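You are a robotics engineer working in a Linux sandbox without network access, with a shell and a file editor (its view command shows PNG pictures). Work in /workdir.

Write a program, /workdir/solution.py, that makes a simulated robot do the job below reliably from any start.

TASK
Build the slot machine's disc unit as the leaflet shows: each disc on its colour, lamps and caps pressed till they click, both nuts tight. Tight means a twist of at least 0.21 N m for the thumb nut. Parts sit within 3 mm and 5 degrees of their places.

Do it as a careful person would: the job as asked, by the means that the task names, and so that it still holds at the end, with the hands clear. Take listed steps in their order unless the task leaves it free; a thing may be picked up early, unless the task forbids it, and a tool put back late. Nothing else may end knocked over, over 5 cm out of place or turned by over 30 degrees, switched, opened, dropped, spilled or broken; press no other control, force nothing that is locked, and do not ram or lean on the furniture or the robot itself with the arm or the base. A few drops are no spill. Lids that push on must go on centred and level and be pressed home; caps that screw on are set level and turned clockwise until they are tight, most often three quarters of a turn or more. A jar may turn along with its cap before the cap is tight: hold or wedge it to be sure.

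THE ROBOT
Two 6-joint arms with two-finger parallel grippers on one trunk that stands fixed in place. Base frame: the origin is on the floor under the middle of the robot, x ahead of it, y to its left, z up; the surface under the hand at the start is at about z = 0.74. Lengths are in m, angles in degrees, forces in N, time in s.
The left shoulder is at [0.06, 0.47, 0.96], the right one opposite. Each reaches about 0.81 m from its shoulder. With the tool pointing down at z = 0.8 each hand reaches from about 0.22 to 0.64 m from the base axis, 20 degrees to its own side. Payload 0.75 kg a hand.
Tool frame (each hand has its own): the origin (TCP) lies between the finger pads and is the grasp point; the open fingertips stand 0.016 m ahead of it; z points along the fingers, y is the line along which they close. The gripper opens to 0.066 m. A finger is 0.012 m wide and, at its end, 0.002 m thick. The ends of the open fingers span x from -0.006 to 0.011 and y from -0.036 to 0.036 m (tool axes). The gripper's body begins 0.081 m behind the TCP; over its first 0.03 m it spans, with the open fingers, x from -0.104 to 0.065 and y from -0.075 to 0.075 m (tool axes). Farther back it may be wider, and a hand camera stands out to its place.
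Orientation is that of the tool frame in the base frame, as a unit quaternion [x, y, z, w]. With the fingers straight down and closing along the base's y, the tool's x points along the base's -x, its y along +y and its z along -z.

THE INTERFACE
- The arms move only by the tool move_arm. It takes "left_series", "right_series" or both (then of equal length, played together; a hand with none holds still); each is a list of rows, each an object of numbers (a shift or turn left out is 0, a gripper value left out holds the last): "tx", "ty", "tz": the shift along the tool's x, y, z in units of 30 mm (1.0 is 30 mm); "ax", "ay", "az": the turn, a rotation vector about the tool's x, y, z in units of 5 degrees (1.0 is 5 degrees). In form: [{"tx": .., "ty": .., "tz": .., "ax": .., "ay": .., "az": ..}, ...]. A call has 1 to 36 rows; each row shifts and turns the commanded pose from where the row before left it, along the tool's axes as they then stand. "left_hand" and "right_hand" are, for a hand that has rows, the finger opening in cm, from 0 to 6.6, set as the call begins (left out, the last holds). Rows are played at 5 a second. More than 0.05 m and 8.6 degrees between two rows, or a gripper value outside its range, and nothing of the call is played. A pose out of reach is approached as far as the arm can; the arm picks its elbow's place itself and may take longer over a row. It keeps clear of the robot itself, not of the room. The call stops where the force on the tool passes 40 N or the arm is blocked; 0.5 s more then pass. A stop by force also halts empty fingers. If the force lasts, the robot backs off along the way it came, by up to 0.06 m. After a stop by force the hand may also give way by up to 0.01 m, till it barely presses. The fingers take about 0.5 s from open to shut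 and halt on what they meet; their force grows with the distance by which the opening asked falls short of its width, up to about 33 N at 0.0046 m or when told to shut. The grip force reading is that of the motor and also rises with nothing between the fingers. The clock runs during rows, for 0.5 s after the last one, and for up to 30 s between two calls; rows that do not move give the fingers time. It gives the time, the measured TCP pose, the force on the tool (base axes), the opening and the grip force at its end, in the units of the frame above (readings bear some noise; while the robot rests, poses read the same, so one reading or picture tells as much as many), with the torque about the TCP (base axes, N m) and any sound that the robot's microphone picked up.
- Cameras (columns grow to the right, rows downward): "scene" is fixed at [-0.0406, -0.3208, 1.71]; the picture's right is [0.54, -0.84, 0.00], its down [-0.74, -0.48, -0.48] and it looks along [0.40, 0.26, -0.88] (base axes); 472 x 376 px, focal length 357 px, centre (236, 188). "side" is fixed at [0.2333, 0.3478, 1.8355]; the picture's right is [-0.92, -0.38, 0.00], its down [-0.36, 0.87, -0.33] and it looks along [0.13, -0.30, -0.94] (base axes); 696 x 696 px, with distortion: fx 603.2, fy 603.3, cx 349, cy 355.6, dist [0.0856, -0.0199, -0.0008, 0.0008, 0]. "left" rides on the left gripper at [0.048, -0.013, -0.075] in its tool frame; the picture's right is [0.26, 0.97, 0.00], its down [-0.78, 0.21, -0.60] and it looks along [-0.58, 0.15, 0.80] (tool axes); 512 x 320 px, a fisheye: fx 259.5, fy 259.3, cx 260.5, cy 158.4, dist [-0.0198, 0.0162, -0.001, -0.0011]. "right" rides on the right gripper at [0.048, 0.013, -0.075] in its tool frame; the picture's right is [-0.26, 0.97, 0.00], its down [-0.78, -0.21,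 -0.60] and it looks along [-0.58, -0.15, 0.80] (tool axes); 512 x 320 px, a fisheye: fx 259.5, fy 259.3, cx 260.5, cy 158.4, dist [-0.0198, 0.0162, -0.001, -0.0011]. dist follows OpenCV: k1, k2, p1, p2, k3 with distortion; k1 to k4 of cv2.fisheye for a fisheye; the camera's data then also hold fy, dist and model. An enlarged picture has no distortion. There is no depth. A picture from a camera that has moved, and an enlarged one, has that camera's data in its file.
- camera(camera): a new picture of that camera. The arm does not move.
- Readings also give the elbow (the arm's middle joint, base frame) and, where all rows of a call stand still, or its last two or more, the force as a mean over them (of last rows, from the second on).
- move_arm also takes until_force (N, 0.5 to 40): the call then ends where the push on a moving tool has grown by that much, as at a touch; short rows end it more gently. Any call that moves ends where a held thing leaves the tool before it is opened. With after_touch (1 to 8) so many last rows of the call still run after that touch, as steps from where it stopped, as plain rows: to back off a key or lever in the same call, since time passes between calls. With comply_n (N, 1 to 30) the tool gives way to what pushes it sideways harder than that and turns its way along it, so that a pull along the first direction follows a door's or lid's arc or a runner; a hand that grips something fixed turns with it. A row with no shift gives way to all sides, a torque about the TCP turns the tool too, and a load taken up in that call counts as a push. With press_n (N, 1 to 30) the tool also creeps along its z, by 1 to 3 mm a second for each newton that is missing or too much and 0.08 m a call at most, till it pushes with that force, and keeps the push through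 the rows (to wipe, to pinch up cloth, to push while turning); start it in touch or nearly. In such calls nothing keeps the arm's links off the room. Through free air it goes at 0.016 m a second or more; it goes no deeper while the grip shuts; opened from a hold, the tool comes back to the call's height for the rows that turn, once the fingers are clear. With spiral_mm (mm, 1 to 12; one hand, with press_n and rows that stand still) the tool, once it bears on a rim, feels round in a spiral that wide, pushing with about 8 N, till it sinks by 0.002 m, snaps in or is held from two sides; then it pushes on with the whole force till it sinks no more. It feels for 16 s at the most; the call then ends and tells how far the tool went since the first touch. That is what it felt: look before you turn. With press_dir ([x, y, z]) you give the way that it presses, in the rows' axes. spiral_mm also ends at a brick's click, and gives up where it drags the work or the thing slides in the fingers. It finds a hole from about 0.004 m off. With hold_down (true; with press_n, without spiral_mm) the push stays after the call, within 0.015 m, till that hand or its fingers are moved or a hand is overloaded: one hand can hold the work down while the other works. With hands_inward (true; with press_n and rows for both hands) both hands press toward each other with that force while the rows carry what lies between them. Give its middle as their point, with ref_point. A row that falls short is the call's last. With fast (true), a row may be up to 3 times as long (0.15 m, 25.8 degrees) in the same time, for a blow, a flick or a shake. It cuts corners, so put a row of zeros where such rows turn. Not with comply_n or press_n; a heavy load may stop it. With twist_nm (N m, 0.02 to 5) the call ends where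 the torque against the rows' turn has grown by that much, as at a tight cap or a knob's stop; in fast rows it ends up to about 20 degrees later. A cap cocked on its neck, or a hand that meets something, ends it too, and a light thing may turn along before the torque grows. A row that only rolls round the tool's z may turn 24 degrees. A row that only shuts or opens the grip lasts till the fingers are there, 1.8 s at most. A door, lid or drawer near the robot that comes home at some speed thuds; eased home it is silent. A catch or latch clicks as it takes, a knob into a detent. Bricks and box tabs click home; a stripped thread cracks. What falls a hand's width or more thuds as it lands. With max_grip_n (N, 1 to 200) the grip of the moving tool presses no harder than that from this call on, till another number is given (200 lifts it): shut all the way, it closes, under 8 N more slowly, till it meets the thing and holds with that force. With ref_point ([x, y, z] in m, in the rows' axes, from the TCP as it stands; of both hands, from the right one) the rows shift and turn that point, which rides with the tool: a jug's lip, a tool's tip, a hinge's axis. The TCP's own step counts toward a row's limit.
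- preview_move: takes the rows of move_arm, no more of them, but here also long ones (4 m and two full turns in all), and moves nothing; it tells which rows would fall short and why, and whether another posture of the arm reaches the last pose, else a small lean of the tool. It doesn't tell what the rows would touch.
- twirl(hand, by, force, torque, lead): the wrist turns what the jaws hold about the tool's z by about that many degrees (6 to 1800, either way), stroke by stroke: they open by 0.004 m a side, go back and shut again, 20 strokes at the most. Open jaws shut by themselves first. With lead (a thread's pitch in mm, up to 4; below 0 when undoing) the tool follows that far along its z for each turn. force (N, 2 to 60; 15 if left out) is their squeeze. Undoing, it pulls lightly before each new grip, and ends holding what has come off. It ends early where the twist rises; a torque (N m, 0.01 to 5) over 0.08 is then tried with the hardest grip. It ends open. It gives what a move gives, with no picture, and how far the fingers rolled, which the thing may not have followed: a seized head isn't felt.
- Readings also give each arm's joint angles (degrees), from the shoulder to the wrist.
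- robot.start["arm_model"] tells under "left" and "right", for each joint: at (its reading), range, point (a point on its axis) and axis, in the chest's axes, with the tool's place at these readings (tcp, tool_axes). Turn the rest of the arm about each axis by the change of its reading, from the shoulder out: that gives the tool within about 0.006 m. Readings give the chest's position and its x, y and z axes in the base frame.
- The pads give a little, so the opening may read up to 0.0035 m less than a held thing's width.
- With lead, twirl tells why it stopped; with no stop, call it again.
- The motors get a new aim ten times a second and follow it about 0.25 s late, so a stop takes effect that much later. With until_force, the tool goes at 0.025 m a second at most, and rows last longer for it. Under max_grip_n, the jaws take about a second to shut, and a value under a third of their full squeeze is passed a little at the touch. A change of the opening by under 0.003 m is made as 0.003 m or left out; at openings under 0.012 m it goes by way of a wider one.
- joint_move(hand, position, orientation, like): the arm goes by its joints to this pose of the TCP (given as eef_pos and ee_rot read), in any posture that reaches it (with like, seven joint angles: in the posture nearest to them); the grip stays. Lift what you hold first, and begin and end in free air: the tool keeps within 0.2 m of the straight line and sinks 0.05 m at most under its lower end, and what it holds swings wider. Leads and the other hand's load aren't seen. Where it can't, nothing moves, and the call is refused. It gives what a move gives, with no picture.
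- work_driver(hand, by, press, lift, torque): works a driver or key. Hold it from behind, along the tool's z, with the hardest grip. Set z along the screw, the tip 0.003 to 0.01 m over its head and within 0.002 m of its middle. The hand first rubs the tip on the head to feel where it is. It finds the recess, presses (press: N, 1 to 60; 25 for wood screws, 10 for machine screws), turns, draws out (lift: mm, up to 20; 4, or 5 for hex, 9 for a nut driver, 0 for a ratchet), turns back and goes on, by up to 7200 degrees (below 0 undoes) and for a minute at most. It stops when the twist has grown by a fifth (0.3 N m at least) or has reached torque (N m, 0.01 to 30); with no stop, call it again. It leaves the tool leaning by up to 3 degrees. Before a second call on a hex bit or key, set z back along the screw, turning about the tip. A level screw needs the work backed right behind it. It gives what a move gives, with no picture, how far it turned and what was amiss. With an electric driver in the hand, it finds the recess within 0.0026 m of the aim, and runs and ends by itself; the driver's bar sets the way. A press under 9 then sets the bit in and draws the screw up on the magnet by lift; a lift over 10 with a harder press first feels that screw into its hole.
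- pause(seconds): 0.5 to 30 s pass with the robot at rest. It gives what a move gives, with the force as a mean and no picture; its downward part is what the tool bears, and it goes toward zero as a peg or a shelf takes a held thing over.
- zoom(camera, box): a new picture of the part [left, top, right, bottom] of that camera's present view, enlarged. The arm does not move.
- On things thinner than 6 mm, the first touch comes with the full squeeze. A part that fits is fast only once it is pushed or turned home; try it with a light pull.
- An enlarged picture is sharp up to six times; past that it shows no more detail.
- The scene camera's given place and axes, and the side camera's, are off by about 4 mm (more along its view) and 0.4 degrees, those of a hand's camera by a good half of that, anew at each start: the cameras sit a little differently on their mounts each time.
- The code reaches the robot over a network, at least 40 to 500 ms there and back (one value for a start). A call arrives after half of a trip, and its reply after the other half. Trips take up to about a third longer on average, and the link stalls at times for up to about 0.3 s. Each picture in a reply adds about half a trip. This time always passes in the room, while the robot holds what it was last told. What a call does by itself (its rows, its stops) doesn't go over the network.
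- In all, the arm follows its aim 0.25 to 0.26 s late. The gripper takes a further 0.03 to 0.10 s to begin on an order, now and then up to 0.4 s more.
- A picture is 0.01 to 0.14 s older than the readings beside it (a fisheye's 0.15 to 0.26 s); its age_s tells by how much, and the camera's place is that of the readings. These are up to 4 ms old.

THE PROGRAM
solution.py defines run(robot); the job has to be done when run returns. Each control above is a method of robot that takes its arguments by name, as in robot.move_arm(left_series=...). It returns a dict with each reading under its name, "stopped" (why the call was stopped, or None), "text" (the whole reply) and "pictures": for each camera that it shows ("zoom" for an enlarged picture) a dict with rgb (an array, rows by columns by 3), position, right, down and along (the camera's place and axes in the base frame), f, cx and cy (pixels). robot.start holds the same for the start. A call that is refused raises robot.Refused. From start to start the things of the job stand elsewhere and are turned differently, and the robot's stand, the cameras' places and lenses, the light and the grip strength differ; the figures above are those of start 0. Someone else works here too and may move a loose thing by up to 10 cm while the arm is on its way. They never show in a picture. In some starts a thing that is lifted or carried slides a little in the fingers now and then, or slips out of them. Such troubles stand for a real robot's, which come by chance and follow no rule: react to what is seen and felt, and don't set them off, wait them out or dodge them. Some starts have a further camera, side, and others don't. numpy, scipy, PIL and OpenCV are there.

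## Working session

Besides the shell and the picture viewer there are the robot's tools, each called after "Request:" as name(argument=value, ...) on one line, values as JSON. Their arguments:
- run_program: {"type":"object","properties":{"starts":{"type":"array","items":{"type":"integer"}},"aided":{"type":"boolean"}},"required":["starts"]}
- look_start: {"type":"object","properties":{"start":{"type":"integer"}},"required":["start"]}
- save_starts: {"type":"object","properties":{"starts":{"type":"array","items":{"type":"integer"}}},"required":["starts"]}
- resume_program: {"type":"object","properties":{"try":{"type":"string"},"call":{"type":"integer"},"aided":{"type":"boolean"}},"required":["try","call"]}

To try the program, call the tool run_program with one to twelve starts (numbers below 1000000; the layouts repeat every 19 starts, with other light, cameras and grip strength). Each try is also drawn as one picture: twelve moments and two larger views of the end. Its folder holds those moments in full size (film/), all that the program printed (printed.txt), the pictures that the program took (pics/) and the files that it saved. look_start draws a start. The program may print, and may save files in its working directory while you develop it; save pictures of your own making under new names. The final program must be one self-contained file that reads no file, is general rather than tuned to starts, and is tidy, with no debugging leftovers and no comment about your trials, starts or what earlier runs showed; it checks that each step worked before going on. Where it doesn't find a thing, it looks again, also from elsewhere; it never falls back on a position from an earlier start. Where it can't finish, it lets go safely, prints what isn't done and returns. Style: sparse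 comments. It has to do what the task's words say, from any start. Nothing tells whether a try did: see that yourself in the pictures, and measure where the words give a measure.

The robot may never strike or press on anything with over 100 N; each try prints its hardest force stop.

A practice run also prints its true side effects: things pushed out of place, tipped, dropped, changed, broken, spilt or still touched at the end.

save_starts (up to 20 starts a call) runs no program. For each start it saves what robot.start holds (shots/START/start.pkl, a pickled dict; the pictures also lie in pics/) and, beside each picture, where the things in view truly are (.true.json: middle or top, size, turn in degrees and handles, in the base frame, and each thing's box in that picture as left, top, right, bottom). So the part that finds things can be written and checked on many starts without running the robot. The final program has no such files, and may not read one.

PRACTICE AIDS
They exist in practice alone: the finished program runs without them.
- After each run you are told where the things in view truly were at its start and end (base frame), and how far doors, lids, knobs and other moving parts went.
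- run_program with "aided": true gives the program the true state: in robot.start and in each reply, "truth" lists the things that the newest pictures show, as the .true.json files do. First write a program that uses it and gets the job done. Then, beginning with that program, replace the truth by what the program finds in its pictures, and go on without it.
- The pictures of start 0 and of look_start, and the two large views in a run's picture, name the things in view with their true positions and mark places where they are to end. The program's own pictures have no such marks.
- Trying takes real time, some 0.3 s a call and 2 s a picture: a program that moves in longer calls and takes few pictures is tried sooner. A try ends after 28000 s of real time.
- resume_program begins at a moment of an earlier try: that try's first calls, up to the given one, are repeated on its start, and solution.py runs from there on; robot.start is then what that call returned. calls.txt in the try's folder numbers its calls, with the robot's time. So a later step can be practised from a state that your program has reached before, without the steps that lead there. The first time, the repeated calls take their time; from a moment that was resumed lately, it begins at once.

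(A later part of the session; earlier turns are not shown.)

```bash
cd /workdir && ls -la . src tools runs && cat build.sh
```

```text
.:
total 80
drwxr-xr-x  8 agent agent  4096 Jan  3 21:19 .
drwxr-xr-x 22 root  root   4096 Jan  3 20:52 ..
-rwxr-xr-x  1 agent agent    91 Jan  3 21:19 build.sh
drwxr-xr-x  2 agent agent  4096 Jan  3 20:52 pics
drwxr-xr-x  9 agent agent  4096 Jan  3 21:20 runs
drwxr-xr-x 21 agent agent  4096 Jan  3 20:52 shots
-rw-r--r--  1 agent agent 37318 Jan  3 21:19 solution.py
drwxr-xr-x  2 agent agent  4096 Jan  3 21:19 src
drwxr-xr-x  3 agent agent  4096 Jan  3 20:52 start0
drwxr-xr-x  2 agent agent  4096 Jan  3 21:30 tools

runs:
total 36
drwxr-xr-x 9 agent agent 4096 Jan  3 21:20 .
drwxr-xr-x 8 agent agent 4096 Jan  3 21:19 ..
drwxr-xr-x 2 agent agent 4096 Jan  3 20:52 002_start0
drwxr-xr-x 2 agent agent 4096 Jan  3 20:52 003_start0
drwxr-xr-x 4 agent agent 4096 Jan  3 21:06 004_start9
drwxr-xr-x 4 agent agent 4096 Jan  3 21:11 005_start1
drwxr-xr-x 4 agent agent 4096 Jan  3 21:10 005_start4
drwxr-xr-x 4 agent agent 4096 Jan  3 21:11 005_start7
drwxr-xr-x 4 agent agent 4096 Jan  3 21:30 006_start17

src:
total 64
drwxr-xr-x 2 agent agent  4096 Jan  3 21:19 .
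drwxr-xr-x 8 agent agent  4096 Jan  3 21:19 ..
-rw-r--r-- 1 agent agent  2112 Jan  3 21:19 1_geom.py
-rw-r--r-- 1 agent agent 11989 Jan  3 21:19 2_vision.py
-rw-r--r-- 1 agent agent  6764 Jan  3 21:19 3_world.py
-rw-r--r-- 1 agent agent  9132 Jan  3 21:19 4_arm.py
-rw-r--r-- 1 agent agent  2405 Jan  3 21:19 dev.py
-rw-r--r-- 1 agent agent  5877 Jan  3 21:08 fit0.py
-rw-r--r-- 1 agent agent  1934 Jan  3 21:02 kin0.py
-rw-r--r-- 1 agent agent  1684 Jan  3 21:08 vis0.py

tools:
total 28
drwxr-xr-x 2 agent agent 4096 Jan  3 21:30 .
drwxr-xr-x 8 agent agent 4096 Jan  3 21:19 ..
-rw-r--r-- 1 agent agent 1357 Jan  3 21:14 cal.pkl
-rw-r--r-- 1 agent agent 3778 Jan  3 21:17 cal.py
-rw-r--r-- 1 agent agent  790 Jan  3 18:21 common.py
-rw-r--r-- 1 agent agent 4916 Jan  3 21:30 exp1.py
#!/bin/sh
cd /workdir; cat src/[1-9]_*.py "$@" > solution.py; python3 -c "import solution"
```

```bash
cd /workdir && cat src/1_geom.py src/2_vision.py
```

```text
"""Builds the slot machine's disc unit: lamps, discs, hub caps, spacers, window bar, thumb nuts.

Outlines of the parts are fitted to the pictures. One Kalman filter takes these fits and
estimates the places of the parts together with the errors of the arms and cameras.
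"""
from itertools import product
from types import SimpleNamespace

import cv2
import numpy as np
from numpy.linalg import inv, norm
from scipy.spatial import ConvexHull
from scipy.spatial.transform import Rotation

MM, DEG = 1e-3, np.pi / 180
UP = np.array([0., 0., 1.])


class Failed(Exception):
    pass


# ---------------------------------------------------------------- geometry

def ry(a):
    c, s = np.cos(a), np.sin(a)
    return np.array([[c, 0, s], [0, 1, 0], [-s, 0, c]])


def rz(a):
    c, s = np.cos(a), np.sin(a)
    return np.array([[c, -s, 0], [s, c, 0], [0, 0, 1]])


def pose(R=None, p=(0, 0, 0)):
    T = np.eye(4)
    T[:3, 3] = p
    if R is not None:
        T[:3, :3] = R
    return T


def turn(v):
    return cv2.Rodrigues(np.array(v, float))[0]


def rotvec(R):
    return Rotation.from_matrix(R).as_rotvec()


def move(x):
    return pose(turn(x[3:6]), x[:3])


def twist(T):
    return np.r_[T[:3, 3], rotvec(T[:3, :3])]


def apply(T, points):
    return np.asarray(points) @ T[:3, :3].T + T[:3, 3]


def raised(T, by):
    return pose(p=UP * by) @ T


def blend(A, B, share):
    return A @ move(twist(inv(A) @ B) * share)


def unit(v):
    return v / (norm(v, axis=-1, keepdims=True) + 1e-12)


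def wrap(a):
    return (a + np.pi) % (2 * np.pi) - np.pi


def heading(v):
    return np.arctan2(v[1], v[0])


def lean(T):
    return np.arccos(np.clip(T[2, 2], -1, 1))


def swing(a, b):
    """The least rotation that takes direction a to direction b."""
    axis = np.cross(a, b)
    return turn(unit(axis) * np.arctan2(norm(axis), a @ b))


def adjoint(T):
    R = T[:3, :3]
    return np.block([[R, np.cross(T[:3, 3], R.T).T], [np.zeros((3, 3)), R]])


def sigmas(mm, deg):
    return np.r_[np.ones(3) * mm * MM, np.ones(3) * deg * DEG]


def spread(mm, deg):
    return np.diag(sigmas(mm, deg) ** 2)


# ---------------------------------------------------------------- shapes (mm)

class Shape:
    """Edges and solids of a thing. An edge's tone is +1 where it is brighter outside."""

    def __init__(self):
        self.curves, self.rods, self.boxes = [], [], []

    @staticmethod
    def _segment(a, b, tone=0):
        a, b = np.array(a, float), np.array(b, float)
        n = int(np.clip(norm(b - a), 8, 90))
        t = (np.arange(n)[:, None] + .5) / n
        return (a + t * (b - a)) * MM, np.tile(unit(b - a), (n, 1)), tone

    def line(self, a, b, tone=0):
        self.curves.append(self._segment(a, b, tone))
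        return self

    def circle(self, x, y, z, r, tone=0):
        a = np.linspace(0, 2 * np.pi, int(np.clip(r * 8, 12, 160)), endpoint=False)
        c, s = np.cos(a), np.sin(a)
        self.curves.append((np.c_[x + r * c, y + r * s, z + 0 * a] * MM, np.c_[-s, c, 0 * a], tone))
        return self

    def rect(self, x, y, z, a, b):
        corners = [(x - a, y - b, z), (x + a, y - b, z), (x + a, y + b, z), (x - a, y + b, z)]
        for i in range(4):
            self.line(corners[i - 1], corners[i])
        return self

    def rod(self, x, y, r, z0, z1, outlined=True):
        self.rods.append((x, y, r, z0, z1, outlined))
        return self

    def peg(self, x, y, z0, top, chamfer):
        self.rod(x, y, 3.97, z0, top - chamfer).circle(x, y, top - chamfer, 3.97)
        return self.circle(x, y, top, 3.97 - chamfer)

    def box(self, low, high):
        self.boxes.append((np.array(low), np.array(high)))
        return self

    def edges(self, eye):
        curves = list(self.curves)
        for x, y, r, z0, z1, outlined in self.rods:
            d = eye[:2] / MM - (x, y)
            if outlined and norm(d) > 1.3 * r:
                for sign in (1, -1):
                    a = heading(d) + sign * np.arccos(r / norm(d))
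                    p = (x + r * np.cos(a), y + r * np.sin(a))
                    curves.append(self._segment((*p, z0), (*p, z1)))
        points, tangents, tones = zip(*curves)
        group = np.repeat(np.arange(len(curves)), [len(p) for p in points])
        return np.vstack(points), np.vstack(tangents), np.array(tones)[group], group

    def hides(self, eye, points, grow=-.08):
        P = points / MM
        D = eye / MM - P
        D[np.abs(D) < 1e-9] = 1e-9
        hidden = np.zeros(len(P), bool)
        a = (D[:, :2] ** 2).sum(1)
        for x, y, r, z0, z1, _ in self.rods:
            o = P[:, :2] - (x, y)
            b = (o * D[:, :2]).sum(1)
            h = b * b - a * ((o * o).sum(1) - (r + grow) ** 2)
            root = np.sqrt(np.maximum(h, 0))
            t0, t1 = np.sort([(z0 - grow - P[:, 2]) / D[:, 2], (z1 + grow - P[:, 2]) / D[:, 2]], 0)
            hidden |= (np.maximum((-b - root) / a, t0).clip(0) < np.minimum((root - b) / a, t1).clip(max=1))
        for low, high in self.boxes:
            t0, t1 = np.sort([(low - grow - P) / D, (high + grow - P) / D], 0)
            hidden |= t0.max(1).clip(0) < t1.min(1).clip(max=1)
        return hidden


TABLE_Z, TRAY_Z, REST_Z, PLATE_Z = .74, .744, .754, .772
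AXLE_X = {'red': -110, 'green': 0, 'blue': 110}
AXLE_Y, PIN_Y, STUD_X = 2.65, -31.35, 185
AXLE_TOP, PIN_TOP, STUD_TOP, COLLAR_TOP, PAD_TOP = 50.3, 9.8, 46.6, 10.55, 1.2


def chassis_shape():
    shape = Shape().rect(0, 0, 0, 199.6, 64.9).box((-199, -64, -8), (199, 64, -1))
    for x in AXLE_X.values():
        shape.circle(x, AXLE_Y, .74, 14.54).circle(x, AXLE_Y, COLLAR_TOP, 7.93)
        shape.rod(x, AXLE_Y, 7.93, 0, COLLAR_TOP).peg(x, AXLE_Y, COLLAR_TOP, AXLE_TOP, 1.2)
        shape.rect(x, PIN_Y, PAD_TOP, 15.15, 10.11).peg(x, PIN_Y, PAD_TOP, PIN_TOP, 1.2)
        for dx, dy in product((-15.51, 15.51), repeat=2):
            shape.circle(x + dx, AXLE_Y + dy, .8, 2.96)
    for x in (-STUD_X, STUD_X):
        shape.peg(x, PIN_Y, 0, STUD_TOP, 1)
    return shape


def disc_shape():
    shape = Shape().circle(0, 0, 14.7, 47.28, 1).circle(0, 0, 14.7, 48.2, -1).circle(0, 0, 14.7, 50)
    shape.rod(0, 0, 50, 10, 14.7, False).rod(0, 0, 12.02, 14.7, 30).circle(0, 0, 14.7, 12.02)
    return shape.circle(0, 0, 30, 12.02).circle(0, 0, 30, 4.28)


def bar_shape():
    shape = Shape().rect(0, 0, 6, 200, 17.97).rect(0, 0, 0, 200, 17.97)
    for x, r in ((-STUD_X, 4.77), (-110, 12.4), (0, 12.4), (110, 12.4), (STUD_X, 4.77)):
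        shape.circle(x, 0, 6, r)
    return shape.box((-200, -17.97, 0), (200, 17.97, 6))


def tube_shape(r, wall, top_r, top):
    return Shape().circle(0, 0, 0, r).rod(0, 0, r, 0, wall).circle(0, 0, top, top_r)


def finger_shape(opening):
    shape = Shape()
    for sign in (1, -1):
        def at(x, y, z):
            return x, sign * (opening / MM / 2 + y), z
        shape.line(at(12.25, 11.6, -4), at(8.25, 2.8, 16), sign)
        shape.line(at(8.25, -.1, 16), at(-1.35, -.1, 16), sign)
        shape.line(at(-1.35, -.1, 16), at(-8.6, 1.9, -4), sign)
    return shape


FINGER_SOLIDS = [ConvexHull(np.array(corners) * MM).equations for corners in (
    [(8.3, 0, 16), (-1.4, 0, 16), (8.3, 2.8, 16), (-1.4, 2.8, 16), (12.3, 11.6, -4),
     (24.4, 13, -40), (29, 5.5, -42), (-22, 5.7, -42), (-17, 13, -40)],
    [(27, 5, -41), (32, 4.5, -49), (32, 23, -47), (26, 29, -59), (30, 5, -70), (25, 35, -75),
     (-22, 5.7, -42), (-30, 7, -70), (-20, 30, -60)])]

# width: between the fingers; hold: height of the grip over the foot; size: what tells its distance
KINDS = {name: SimpleNamespace(name=name, shape=shape, radius=radius * MM, height=height * MM,
                               width=width * MM, hold=hold * MM, size=size * MM)
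         for name, shape, radius, height, width, hold, size in (
    ('chassis', chassis_shape(), 210, 50, 0, 0, 60),
    ('lamp', tube_shape(7.5, 14.3, 6, 16.7), 7.5, 18, 15, 11, 7),
    ('disc', disc_shape(), 50, 30, 24, 23.5, 30),
    ('cap', tube_shape(8.47, 14.05, 8.47, 14.05), 8.5, 16, 17, 9.5, 7),
    ('spacer', tube_shape(8.98, 28.05, 8.98, 28.05).circle(0, 0, 28.05, 4.4), 9, 28, 18, 19, 9),
    ('bar', bar_shape(), 200, 6, 36, 3, 15),
    ('nut', Shape().circle(0, 0, 14.6, 13.1).circle(0, 0, 14.6, 4.33).rod(0, 0, 13, 0, 14.6, False),
     14, 15, 28, 8, 10))}


# ---------------------------------------------------------------- pictures

class View:
    def __init__(self, camera, picture):
        self.camera, self.rgb = camera, picture['rgb']
        self.f = np.array([picture['f'], picture.get('fy', picture['f'])])
        self.centre = np.array([picture['cx'], picture['cy']]) - .5
        self.model, self.dist = picture.get('model'), picture.get('dist')
        axes = np.column_stack([picture['right'], picture['down'], picture['along']])
        self.read = pose(turn(rotvec(axes)), picture['position'])
        self.image = cv2.GaussianBlur(self.rgb.astype(np.float32), (0, 0), .7)
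        self.size = np.array(self.rgb.shape[1::-1])

    def pose(self):
        return self.camera.eye(self.read)

    def project(self, P):
        if self.model == 'fisheye':
            r = np.hypot(P[..., 0], P[..., 1]) + 1e-12
            t = np.arctan2(r, P[..., 2])
            xy = P[..., :2] * (t * np.polyval([*self.dist[::-1], 1], t * t) / r)[..., None]
        else:
            xy = P[..., :2] / np.maximum(P[..., 2:], 1e-3)
            if self.dist is not None:
                q = (xy ** 2).sum(-1, keepdims=True).clip(max=1.5)
                xy = xy * (1 + q * (self.dist[0] + q * self.dist[1]))
        return xy * self.f + self.centre

    def pixels(self, points):
        return self.project(apply(inv(self.pose()), points))

    def inside(self, uv, margin=3):
        return ((uv > margin) & (uv < self.size - 1 - margin)).all(-1)

    def sample(self, uv, how=cv2.INTER_LINEAR):
        uv = uv.astype(np.float32)
        return cv2.remap(self.image, uv[..., 0], uv[..., 1], how, borderMode=cv2.BORDER_REPLICATE)


def visible_edges(view, shape, M, blocked):
    eye = inv(M)[:3, 3]
    P, D, tone, group = shape.edges(eye)
    seen = apply(M, P)
    uv = view.project(seen)
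    i = np.flatnonzero((seen[:, 2] > .01) & view.inside(uv))
    i = i[np.unique(np.c_[group[i], uv[i] // 4] @ (1e6, 1e3, 1), return_index=True)[1]]
    i = i[~shape.hides(eye, P[i])]
    if blocked and len(i):
        i = i[~blocked(seen[i])]
    along = unit(view.project(apply(M, P[i] + D[i] * 1e-4)) - uv[i])
    return P[i], uv[i], np.c_[-along[:, 1], along[:, 0]], tone[i], group[i]


def nearest_edges(view, uv, normal, tone, reach):
    """Offset along each normal to the most likely edge, and how clear that edge is."""
    t = np.arange(-reach - 1, reach + 1.01, .5)
    across = uv[:, None] + t[:, None] * normal[:, None]
    along = np.c_[-normal[:, 1], normal[:, 0]][:, None]
    profile = sum(view.sample(across + k * along, cv2.INTER_CUBIC) for k in (-1.5, 0, 1.5)) / 3
    change = profile[:, 2:] - profile[:, :-2]
    grey = change.mean(2)
    slope = np.sqrt(grey ** 2 + 2 * change.var(2))
    mid = slope[:, 1:-1]
    strength = mid / (1 + .012 * profile[:, 2:-2].mean(2))
    peak = (mid > slope[:, :-2]) & (mid >= slope[:, 2:]) & (strength > 1)
    peak &= grey[:, 1:-1] * tone[:, None] >= 0
    score = peak * np.sqrt(np.abs(strength)) * np.exp(-1.5 * (t[2:-2] / reach) ** 2)
    k, row = score.argmax(1), np.arange(len(uv))
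    a, b, c = slope[row, k], slope[row, k + 1], slope[row, k + 2]
    offset = t[k + 2] + .25 * np.clip((a - c) / np.minimum(a - 2 * b + c, -1e-6), -1, 1)
    return offset, (score[row, k] > 0) * np.minimum(strength[row, k] / 4, 1)


def best_shift(view, uv, normal, reach):
    """The shift in the picture that lays the outline best onto edges of its own direction."""
    if not hasattr(view, 'grain'):
        smooth = cv2.GaussianBlur(view.image, (0, 0), 1.2)
        gx, gy = (cv2.Sobel(smooth, cv2.CV_32F, *d, scale=1 / 8) for d in ((1, 0), (0, 1)))
        xx, xy, yy = (gx * gx).mean(2), (gx * gy).mean(2), (gy * gy).mean(2)
        total = xx + yy + (1.5 + .015 * smooth.mean(2)) ** 2
        view.grain = (xx - yy) / total, 2 * xy / total
    A, B = (np.pad(g, reach) for g in view.grain)
    n, total = 2 * reach + 1, 0
    for (u, v), (x, y) in zip(np.rint(uv).astype(int), normal.tolist()):
        total = total + A[v:v + n, u:u + n] * (x * x - y * y) + B[v:v + n, u:u + n] * (2 * x * y)
    far = np.linspace(-1, 1, n) ** 2
    v, u = np.unravel_index((total * (1 - .1 * (far[:, None] + far))).argmax(), (n, n))
    return np.array([u, v]) - reach


def fit_outline(view, shape, M0, cov, blocked=None, search=0, start=np.zeros(6)):
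    """Fits the pose M0 @ move(x) of a shape in the camera; x has the prior covariance cov."""
    x, prior = start, inv(cov)
    for step, reach in enumerate((12, 8, 6, 4, 3, 2.5) if search else (6, 4, 3, 2.5)):
        P, uv, normal, tone, group = visible_edges(view, shape, M0 @ move(x), blocked)
        if len(P) < 12:
            return SimpleNamespace(score=0, count=0, total=len(P))
        if search and not step:
            uv = uv + best_shift(view, uv, normal, int(search))
        miss, clear = nearest_edges(view, uv, normal, tone, reach)
        goal = uv + miss[:, None] * normal
        soft = reach / 3.5
        trust = clear / (1 + np.bincount(group, clear)[group] / 15) * min(1, (.7 / soft) ** 2) / .4 ** 2
        for _ in range(4):
            at = view.project(apply(M0 @ move(x), P))
            J = np.column_stack([((view.project(apply(M0 @ move(x + e * 1e-6), P)) - at) * normal).sum(1)
                                 for e in np.eye(6)]) / 1e-6
            weight = trust / (1 + (miss / soft) ** 2) ** 2
            info = J.T @ (J * weight[:, None]) + prior
            miss = ((goal - at) * normal).sum(1)
            dx = np.linalg.solve(info, J.T @ (weight * miss) - prior @ x)
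            x, miss = x + dx, miss - J @ dx
    good = (clear > .35) & (np.abs(miss) < 1)
    return SimpleNamespace(x=x, M=M0 @ move(x), cov=inv(info), score=good.mean(), count=good.sum(),
                           total=len(P), surprise=np.sqrt(x @ prior @ x), uv=at, good=good)
```

```bash
cd /workdir && cat src/3_world.py src/4_arm.py
```

```text
# ---------------------------------------------------------------- what is where

class World:
    """The robot's latest readings and a Kalman filter over arms, cameras and things."""

    def __init__(self, robot):
        self.robot, self.reading = robot, robot.start
        self.x, self.P = np.zeros(0), np.zeros((0, 0))
        self.things = []

    def slots(self, sigma):
        first = len(self.x)
        self.x = np.r_[self.x, np.zeros(len(sigma))]
        self.P = np.pad(self.P, (0, len(sigma)))
        self.P[first:, first:] = np.diag(np.square(sigma))
        return list(range(first, len(self.x)))

    def loosen(self, slots, sigma):
        self.P[slots, slots] += np.square(sigma)

    def sensitivity(self, function, slots):
        """The pose that function gives, and how it changes with the filter's state."""
        T = function()
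        H, back = np.zeros((6, len(self.x))), inv(T)
        for i in set(slots):
            self.x[i] += 1e-6
            D = back @ function()
            self.x[i] -= 1e-6
            H[:, i] = D[(0, 1, 2, 2, 0, 1), (3, 3, 3, 1, 2, 0)] / 1e-6
        return T, H

    def blocker(self, view, but=None):
        eye = view.pose()
        others = [(t.kind.shape, inv(t.pose()) @ eye) for t in self.things if t is not but]

        def blocked(points):
            hidden = view.camera.hides(points)
            for shape, T in others:
                hidden |= shape.hides(T[:3, 3], apply(T, points), .25)
            return hidden
        return blocked

    def match(self, view, thing, doubt=None, blocked=True):
        """Fits a thing to a picture; doubt is how far it may have moved unseen."""
        M0, H = self.sensitivity(lambda: inv(view.pose()) @ thing.pose(), view.camera.slots + thing.chain())
        A = adjoint(inv(M0))
        slop = A @ spread(*view.camera.slop) @ A.T
        P = visible_edges(view, thing.kind.shape, M0, None)[0]
        if len(P) < 12:
            return SimpleNamespace(score=0, count=0, total=0)
        sight = P.mean(0) - inv(M0)[:3, 3]
        slop[:3, :3] += np.outer(sight, sight) * (.2 * norm(sight) / view.f[0] / thing.kind.size) ** 2
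        doubt = np.zeros(6) if doubt is None else doubt
        S = H @ self.P @ H.T + slop + np.diag(doubt ** 2)
        at = view.project(apply(M0, P))
        J = np.stack([view.project(apply(M0 @ move(e * 1e-6), P)) - at for e in np.eye(6)], -1) / 1e-6
        root = np.linalg.cholesky(S)
        shift = norm(J.mean(0) @ root, 2)
        # A shift is found by search; other large changes of the outline get starts of their own.
        _, size, ways = np.linalg.svd((J - J.mean(0)).reshape(-1, 6) @ root / np.sqrt(len(P)), False)
        starts = [np.zeros(6)] + [sign * root @ way for way in ways[size > 3][:3] for sign in (1.2, -1.2)]
        search = min(3.5 * shift, 110) if shift > 2 else 0
        hidden = self.blocker(view, thing) if blocked else None
        best = None
        for start in starts:
            fit = fit_outline(view, thing.kind.shape, M0, S, hidden, search, start)
            if best is None or fit.score * fit.count > best.score * best.count:
                best = fit
            if best.score > .85 and best.count > 40:
                break
        vars(best).update(view=view, thing=thing, M0=M0, H=H, S=S, slop=slop, doubt=doubt)
        return best

    def accept(self, fit):
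        self.loosen(fit.thing.slots, fit.doubt)
        gain = self.P @ fit.H.T @ inv(fit.S)
        wanted = fit.x - fit.slop @ np.linalg.solve(fit.S, fit.x)
        self.x += gain @ fit.x
        for _ in range(2):
            self.x += gain @ (wanted - twist(inv(fit.view.pose() @ fit.M0) @ fit.thing.pose()))
        self.P -= gain @ (fit.S - fit.cov) @ gain.T
        self.P = (self.P + self.P.T) / 2
        for thing in self.things:
            thing.fold()

    def see(self, view, thing, doubt=None, score=.6, count=25, blocked=True):
        fit = self.match(view, thing, doubt, blocked)
        found = fit.score >= score and fit.count >= count and fit.surprise < 7
        if found:
            self.accept(fit)
        return found


class Thing:
    """A rigid thing that stands in the room, or rides on a parent: a hand or the chassis."""

    def __init__(self, world, kind, T, sigma, parent=None, colour=None):
        self.world, self.kind, self.T, self.parent, self.colour = world, kind, T, parent, colour
        self.slots = world.slots(sigma)

    def __str__(self):
        return f'{self.colour} {self.kind.name}' if self.colour else self.kind.name

    def local(self):
        return self.T @ move(self.world.x[self.slots])

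    def pose(self):
        return self.parent.pose() @ self.local() if self.parent else self.local()

    def place(self):
        return self.pose()[:3, 3]

    def chain(self):
        return self.slots + (self.parent.chain() if self.parent else [])

    def fold(self):
        self.T = self.local()
        self.world.x[self.slots] = 0

    def reset(self, T, sigma, parent=None):
        world = self.world
        self.T, self.parent = T, parent
        world.x[self.slots] = world.P[self.slots] = world.P[:, self.slots] = 0
        world.loosen(self.slots, sigma)

    def attach(self, parent, sigma):
        world = self.world
        T, H = world.sensitivity(lambda: inv(parent.pose()) @ self.pose() if parent else self.pose(),
                                 self.chain() + (parent.chain() if parent else []))
        F = np.eye(len(world.x))
        F[self.slots] = H
        world.P = F @ world.P @ F.T
        self.T, self.parent = T, parent
        world.x[self.slots] = 0
        world.loosen(self.slots, sigma)


class Camera:
    slop = .3, .03

    def __init__(self, world, name, sigma=sigmas((4, 4, 8), .4)):
        self.world, self.name = world, name
        self.slots = world.slots(sigma)
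        pictures = world.robot.start['pictures']
        if name not in pictures:
            pictures = world.robot.camera(camera=name)['pictures']
        self.lens = View(self, pictures[name])

    def eye(self, read=None):
        return self.lens.read @ move(self.world.x[self.slots])

    def hides(self, points):
        return np.zeros(len(points), bool)

    def zoom(self, middle, side):
        side = int(min(side, *self.lens.size))
        left, top = np.clip(np.asarray(middle) - side / 2, 0, self.lens.size - side).astype(int).tolist()
        reply = self.world.robot.zoom(camera=self.name, box=[left, top, left + side, top + side])
        return View(self, reply['pictures']['zoom'])

    def look_at(self, point, radius):
        p = apply(inv(self.eye()), point)
        side = 2 * self.lens.f[0] * np.arctan(radius / norm(p))
        return self.zoom(self.lens.project(p), max(side, self.lens.size.max() / 6))


# ---------------------------------------------------------------- arms

UPPER, CROOK, FORE, HAND = np.hypot(.3, .06), np.arctan2(.06, .3), .3, .2
PAD = np.array([3.5, 0, 11.5]) * MM
CLEAR_Z = .89


def forward(q):
    """Tool pose, from the shoulder, for six joint angles."""
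    R = rz(q[0]) @ ry(q[1])
    elbow = R @ (.06, 0, .3)
    R = R @ ry(q[2])
    wrist = elbow + R[:, 2] * FORE
    R = R @ rz(q[3]) @ ry(q[4]) @ rz(q[5])
    return pose(R, wrist + R[:, 2] * HAND)


def inverse(T):
    wrist = T[:3, 3] - T[:3, 2] * HAND
    bend = np.arccos(np.clip((wrist @ wrist - UPPER ** 2 - FORE ** 2) / (2 * UPPER * FORE), -1, .995))
    q0 = heading(wrist)
    q1 = (np.arctan2(norm(wrist[:2]), wrist[2]) - CROOK
          - np.arctan2(FORE * np.sin(bend), UPPER + FORE * np.cos(bend)))
    M = (rz(q0) @ ry(q1 + bend + CROOK)).T @ T[:3, :3]
    return np.array([q0, q1, bend + CROOK, heading(M[:, 2]), lean(M), np.arctan2(M[2, 1], -M[2, 0])])


def tool_at(point, yaw, tilt=0., pad=PAD):
    """Tool pose with the pads at point; by tilt the fingers point from straight down toward yaw."""
    R = rz(yaw) @ ry(np.pi - tilt)
    return pose(R, point - R @ pad)


def rows_between(A, B, n=None):
    x = twist(inv(A) @ B)
    n = n or int(max(norm(x[:3]) / .04, norm(x[3:]) / (8 * DEG))) + 1
    return [dict(zip(('tx', 'ty', 'tz', 'ax', 'ay', 'az'),
                     np.r_[turn(-x[3:] * i / n) @ x[:3] / n / .03, x[3:] / n / (5 * DEG)].tolist()))
            for i in range(n)]


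def play(paths, rest=1, **options):
    """Sends each arm through its list of commanded poses, all arms in step."""
    world = next(iter(paths)).world
    rows = {arm: [] for arm in paths}
    for poses in zip(*paths.values()):
        n = max(len(rows_between(arm.command, T)) for arm, T in zip(paths, poses))
        for arm, T in zip(paths, poses):
            rows[arm] += rows_between(arm.command, T, n)
            arm.command = T
    for first in range(0, max(map(len, rows.values())) + rest, 36):
        series = {arm.name + '_series': (rows[arm] + [{}] * rest)[first:first + 36] for arm in paths}
        reply = world.reading = world.robot.move_arm(**series, **options)
        if reply['stopped'] or any('out of reach' in key or 'short' in key for key in reply):
            for arm in paths:
                arm.resync()
            return SimpleNamespace(whole=False, reply=reply)
    return SimpleNamespace(whole=True, reply=reply)


class Arm(Camera):
    """An arm with its hand camera. Poses are true ones unless they are called commands."""
    slop = .15, .05

    def __init__(self, world, name):
        super().__init__(world, name, np.r_[sigmas(2.5, .25), np.array([1, .6, .6, 3, 2, 3]) * DEG,
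                                            sigmas((2.5, 2.5, 4), .25)])
        self.sign = 1 if name == 'left' else -1
        self.shoulder = np.array([.06, .47 * self.sign, .96])
        side = self.sign
        self.seat = pose(turn(rotvec([[.256 * side, -.7756, -.577], [.9667, .2054 * side, .1527 * side],
                                      [0, -.5968, .8023]])), (.0473, .0126 * side, -.0752))
        # A joint moves only while its command leads it by more than slack around sag.
        self.sag = np.array([0, -.85, -.6, 0, 0, 0]) * DEG
        self.slack = np.array([.15, .55, .42, .17, .12, .25]) * DEG
        self.way = np.zeros(6)
        self.command = None
        self.fingers = Thing(world, SimpleNamespace(name='fingers', size=.03), pose(), sigmas(.05, .02), self)

    def __getitem__(self, key):
        return np.array(self.world.reading[f'{self.name}_{key}'])

    def chain(self):
        return self.slots

    def joints(self):
        if getattr(self, 'parsed', None) is not self.world.reading:
            self.parsed = self.world.reading
            self.q = inverse(pose(Rotation.from_quat(self['ee_rot']).as_matrix(), self['eef_pos'] - self.shoulder))
        return self.q

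    def base(self):
        return pose(p=self.shoulder) @ move(self.world.x[self.slots[:6]])

    def pose(self, q=None):
        return self.base() @ forward((self.joints() if q is None else q) + self.world.x[self.slots[6:12]])

    def solve(self, T):
        return inverse(inv(self.base()) @ T) - self.world.x[self.slots[6:12]]

    def mount(self):
        return self.seat @ move(self.world.x[self.slots[12:]])

    def eye(self, read=None):
        q = None if read is None else inverse(pose(p=-self.shoulder) @ read @ inv(self.seat))
        return self.pose(q) @ self.mount()

    def hides(self, points):
        hidden = np.zeros(len(points), bool)
        for sign, faces in product((1, -1), FINGER_SOLIDS):
            T = pose(np.diag([1, sign, 1]), (0, -self['grip_width'] / 2, 0)) @ self.mount()
            here = apply(T, points) @ faces[:, :3].T + faces[:, 3] - .6 * MM
            there = faces[:, :3] @ T[:3, 3] + faces[:, 3] - .6 * MM
            t = here / (here - there + 1e-15)
            hidden |= np.where(here > there, t, 0).max(1).clip(0) < np.where(here > there, 1, t).min(1).clip(max=1)
        return hidden

    def stretch(self, T):
        return norm(apply(T, (0, 0, -HAND)) - self.base()[:3, 3])

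    def bearing(self, point):
        return heading(point - self.shoulder)

    def lag(self):
        return inverse(self.command) - self.joints()

    def jump(self, command):
        self.world.reading = self.world.robot.joint_move(
            hand=self.name, position=(command[:3, 3] + self.shoulder).tolist(),
            orientation=Rotation.from_matrix(command[:3, :3]).as_quat().tolist())
        self.command = command

    def resync(self):
        """Rows are relative, so after a stop the command is set anew, to where the hand rests."""
        self.jump(forward(self.joints() + self.sag))
        self.way[:] = 0

    def lead(self, q, start):
        """The command that brings the joints from start to rest at q."""
        return forward(q + self.sag + self.slack * np.clip((q - start) / (.1 * DEG), -1, 1))

    def learn(self, start):
        moved = self.joints() - start
        clear = np.abs(moved) > .12 * DEG
        self.way[clear] = np.sign(moved[clear])
        self.sag += .4 * clear * np.clip(self.lag() - self.way * self.slack - self.sag, -.5 * DEG, .5 * DEG)

    def path(self, poses):
        qs = [self.joints()] + [self.solve(T) for T in poses]
        return [self.lead(q, start) for start, q in zip(qs, qs[1:])]

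    def go(self, *poses, opening=None, rest=2):
        start = self.joints()
        options = {} if opening is None else {self.name + '_hand': min(opening * 100, 6.6)}
        whole = play({self: self.path(poses)}, rest, **options).whole
        if whole:
            self.learn(start)
        return whole

    def travel(self, T, opening=None):
        """Up, over everything on the table, and down to T."""
        here = self.pose()
        A, B = (raised(X, max(0, CLEAR_Z - X[2, 3])) for X in (here, T))
        qa, qb = self.solve(A), self.solve(B)
        n = int(max(norm((A - B)[:3, 3]) / .035, np.abs(qa - qb).max() / (7 * DEG))) + 1
        over = [self.pose(qa + (qb - qa) * i / n) for i in range(n + 1)]
        return self.go(*[raised(X, max(0, CLEAR_Z - X[2, 3])) for X in over], T, opening=opening)

    def error(self, T, point, q=None):
        here = self.pose(q)
        return np.r_[apply(T, point) - apply(here, point), rotvec(T[:3, :3] @ here[:3, :3].T)]

    def correction(self, T, point, tolerance):
        """A command for a small move, made with the joints that friction upsets least."""
        q, e = self.joints(), self.error(T, point) / tolerance
        J = np.column_stack([e - self.error(T, point, q + d * 1e-5) / tolerance for d in np.eye(6)]) / 1e-5
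        lag, best = self.lag(), None
        for used in product((1, 0), repeat=6):
            Ju = J * used
            dq = np.linalg.solve(Ju.T @ Ju + np.eye(6) / (4 * DEG) ** 2, Ju.T @ e)
            way = np.sign(dq)
            take_up = way * np.maximum(way * (self.sag + way * self.slack - lag), 0)
            take_up *= np.where(way == self.way, .3, .8)
            noise = np.array(used) * .04 * DEG + .25 * np.abs(take_up)
            cost = norm(e - J @ dq) ** 2 + norm(J * noise) ** 2
            if any(used) and (best is None or cost < best[0]):
                best = cost, q + lag + dq + take_up
        return forward(best[1])

    def settle(self, T, point=PAD, mm=(.4, .4, 1), deg=.6, tries=8):
        """Nudges the hand till a point that rides with it is where it would be at the pose T."""
        tolerance = sigmas(mm, deg)
        for _ in range(tries):
            if np.abs(self.error(T, point) / tolerance).max() < 1:
                return True
            start = self.joints()
            if play({self: [self.correction(T, point, tolerance)]}).whole:
                self.learn(start)
        return np.abs(self.error(T, point) / tolerance).max() < 1.5

    def grip(self, opening, force=200, rest=4):
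        return play({self: []}, rest, max_grip_n=force, **{self.name + '_hand': min(opening * 100, 6.6)})

    def glance(self, side=260):
        return self.zoom((self.lens.centre[0], 0), side)
```

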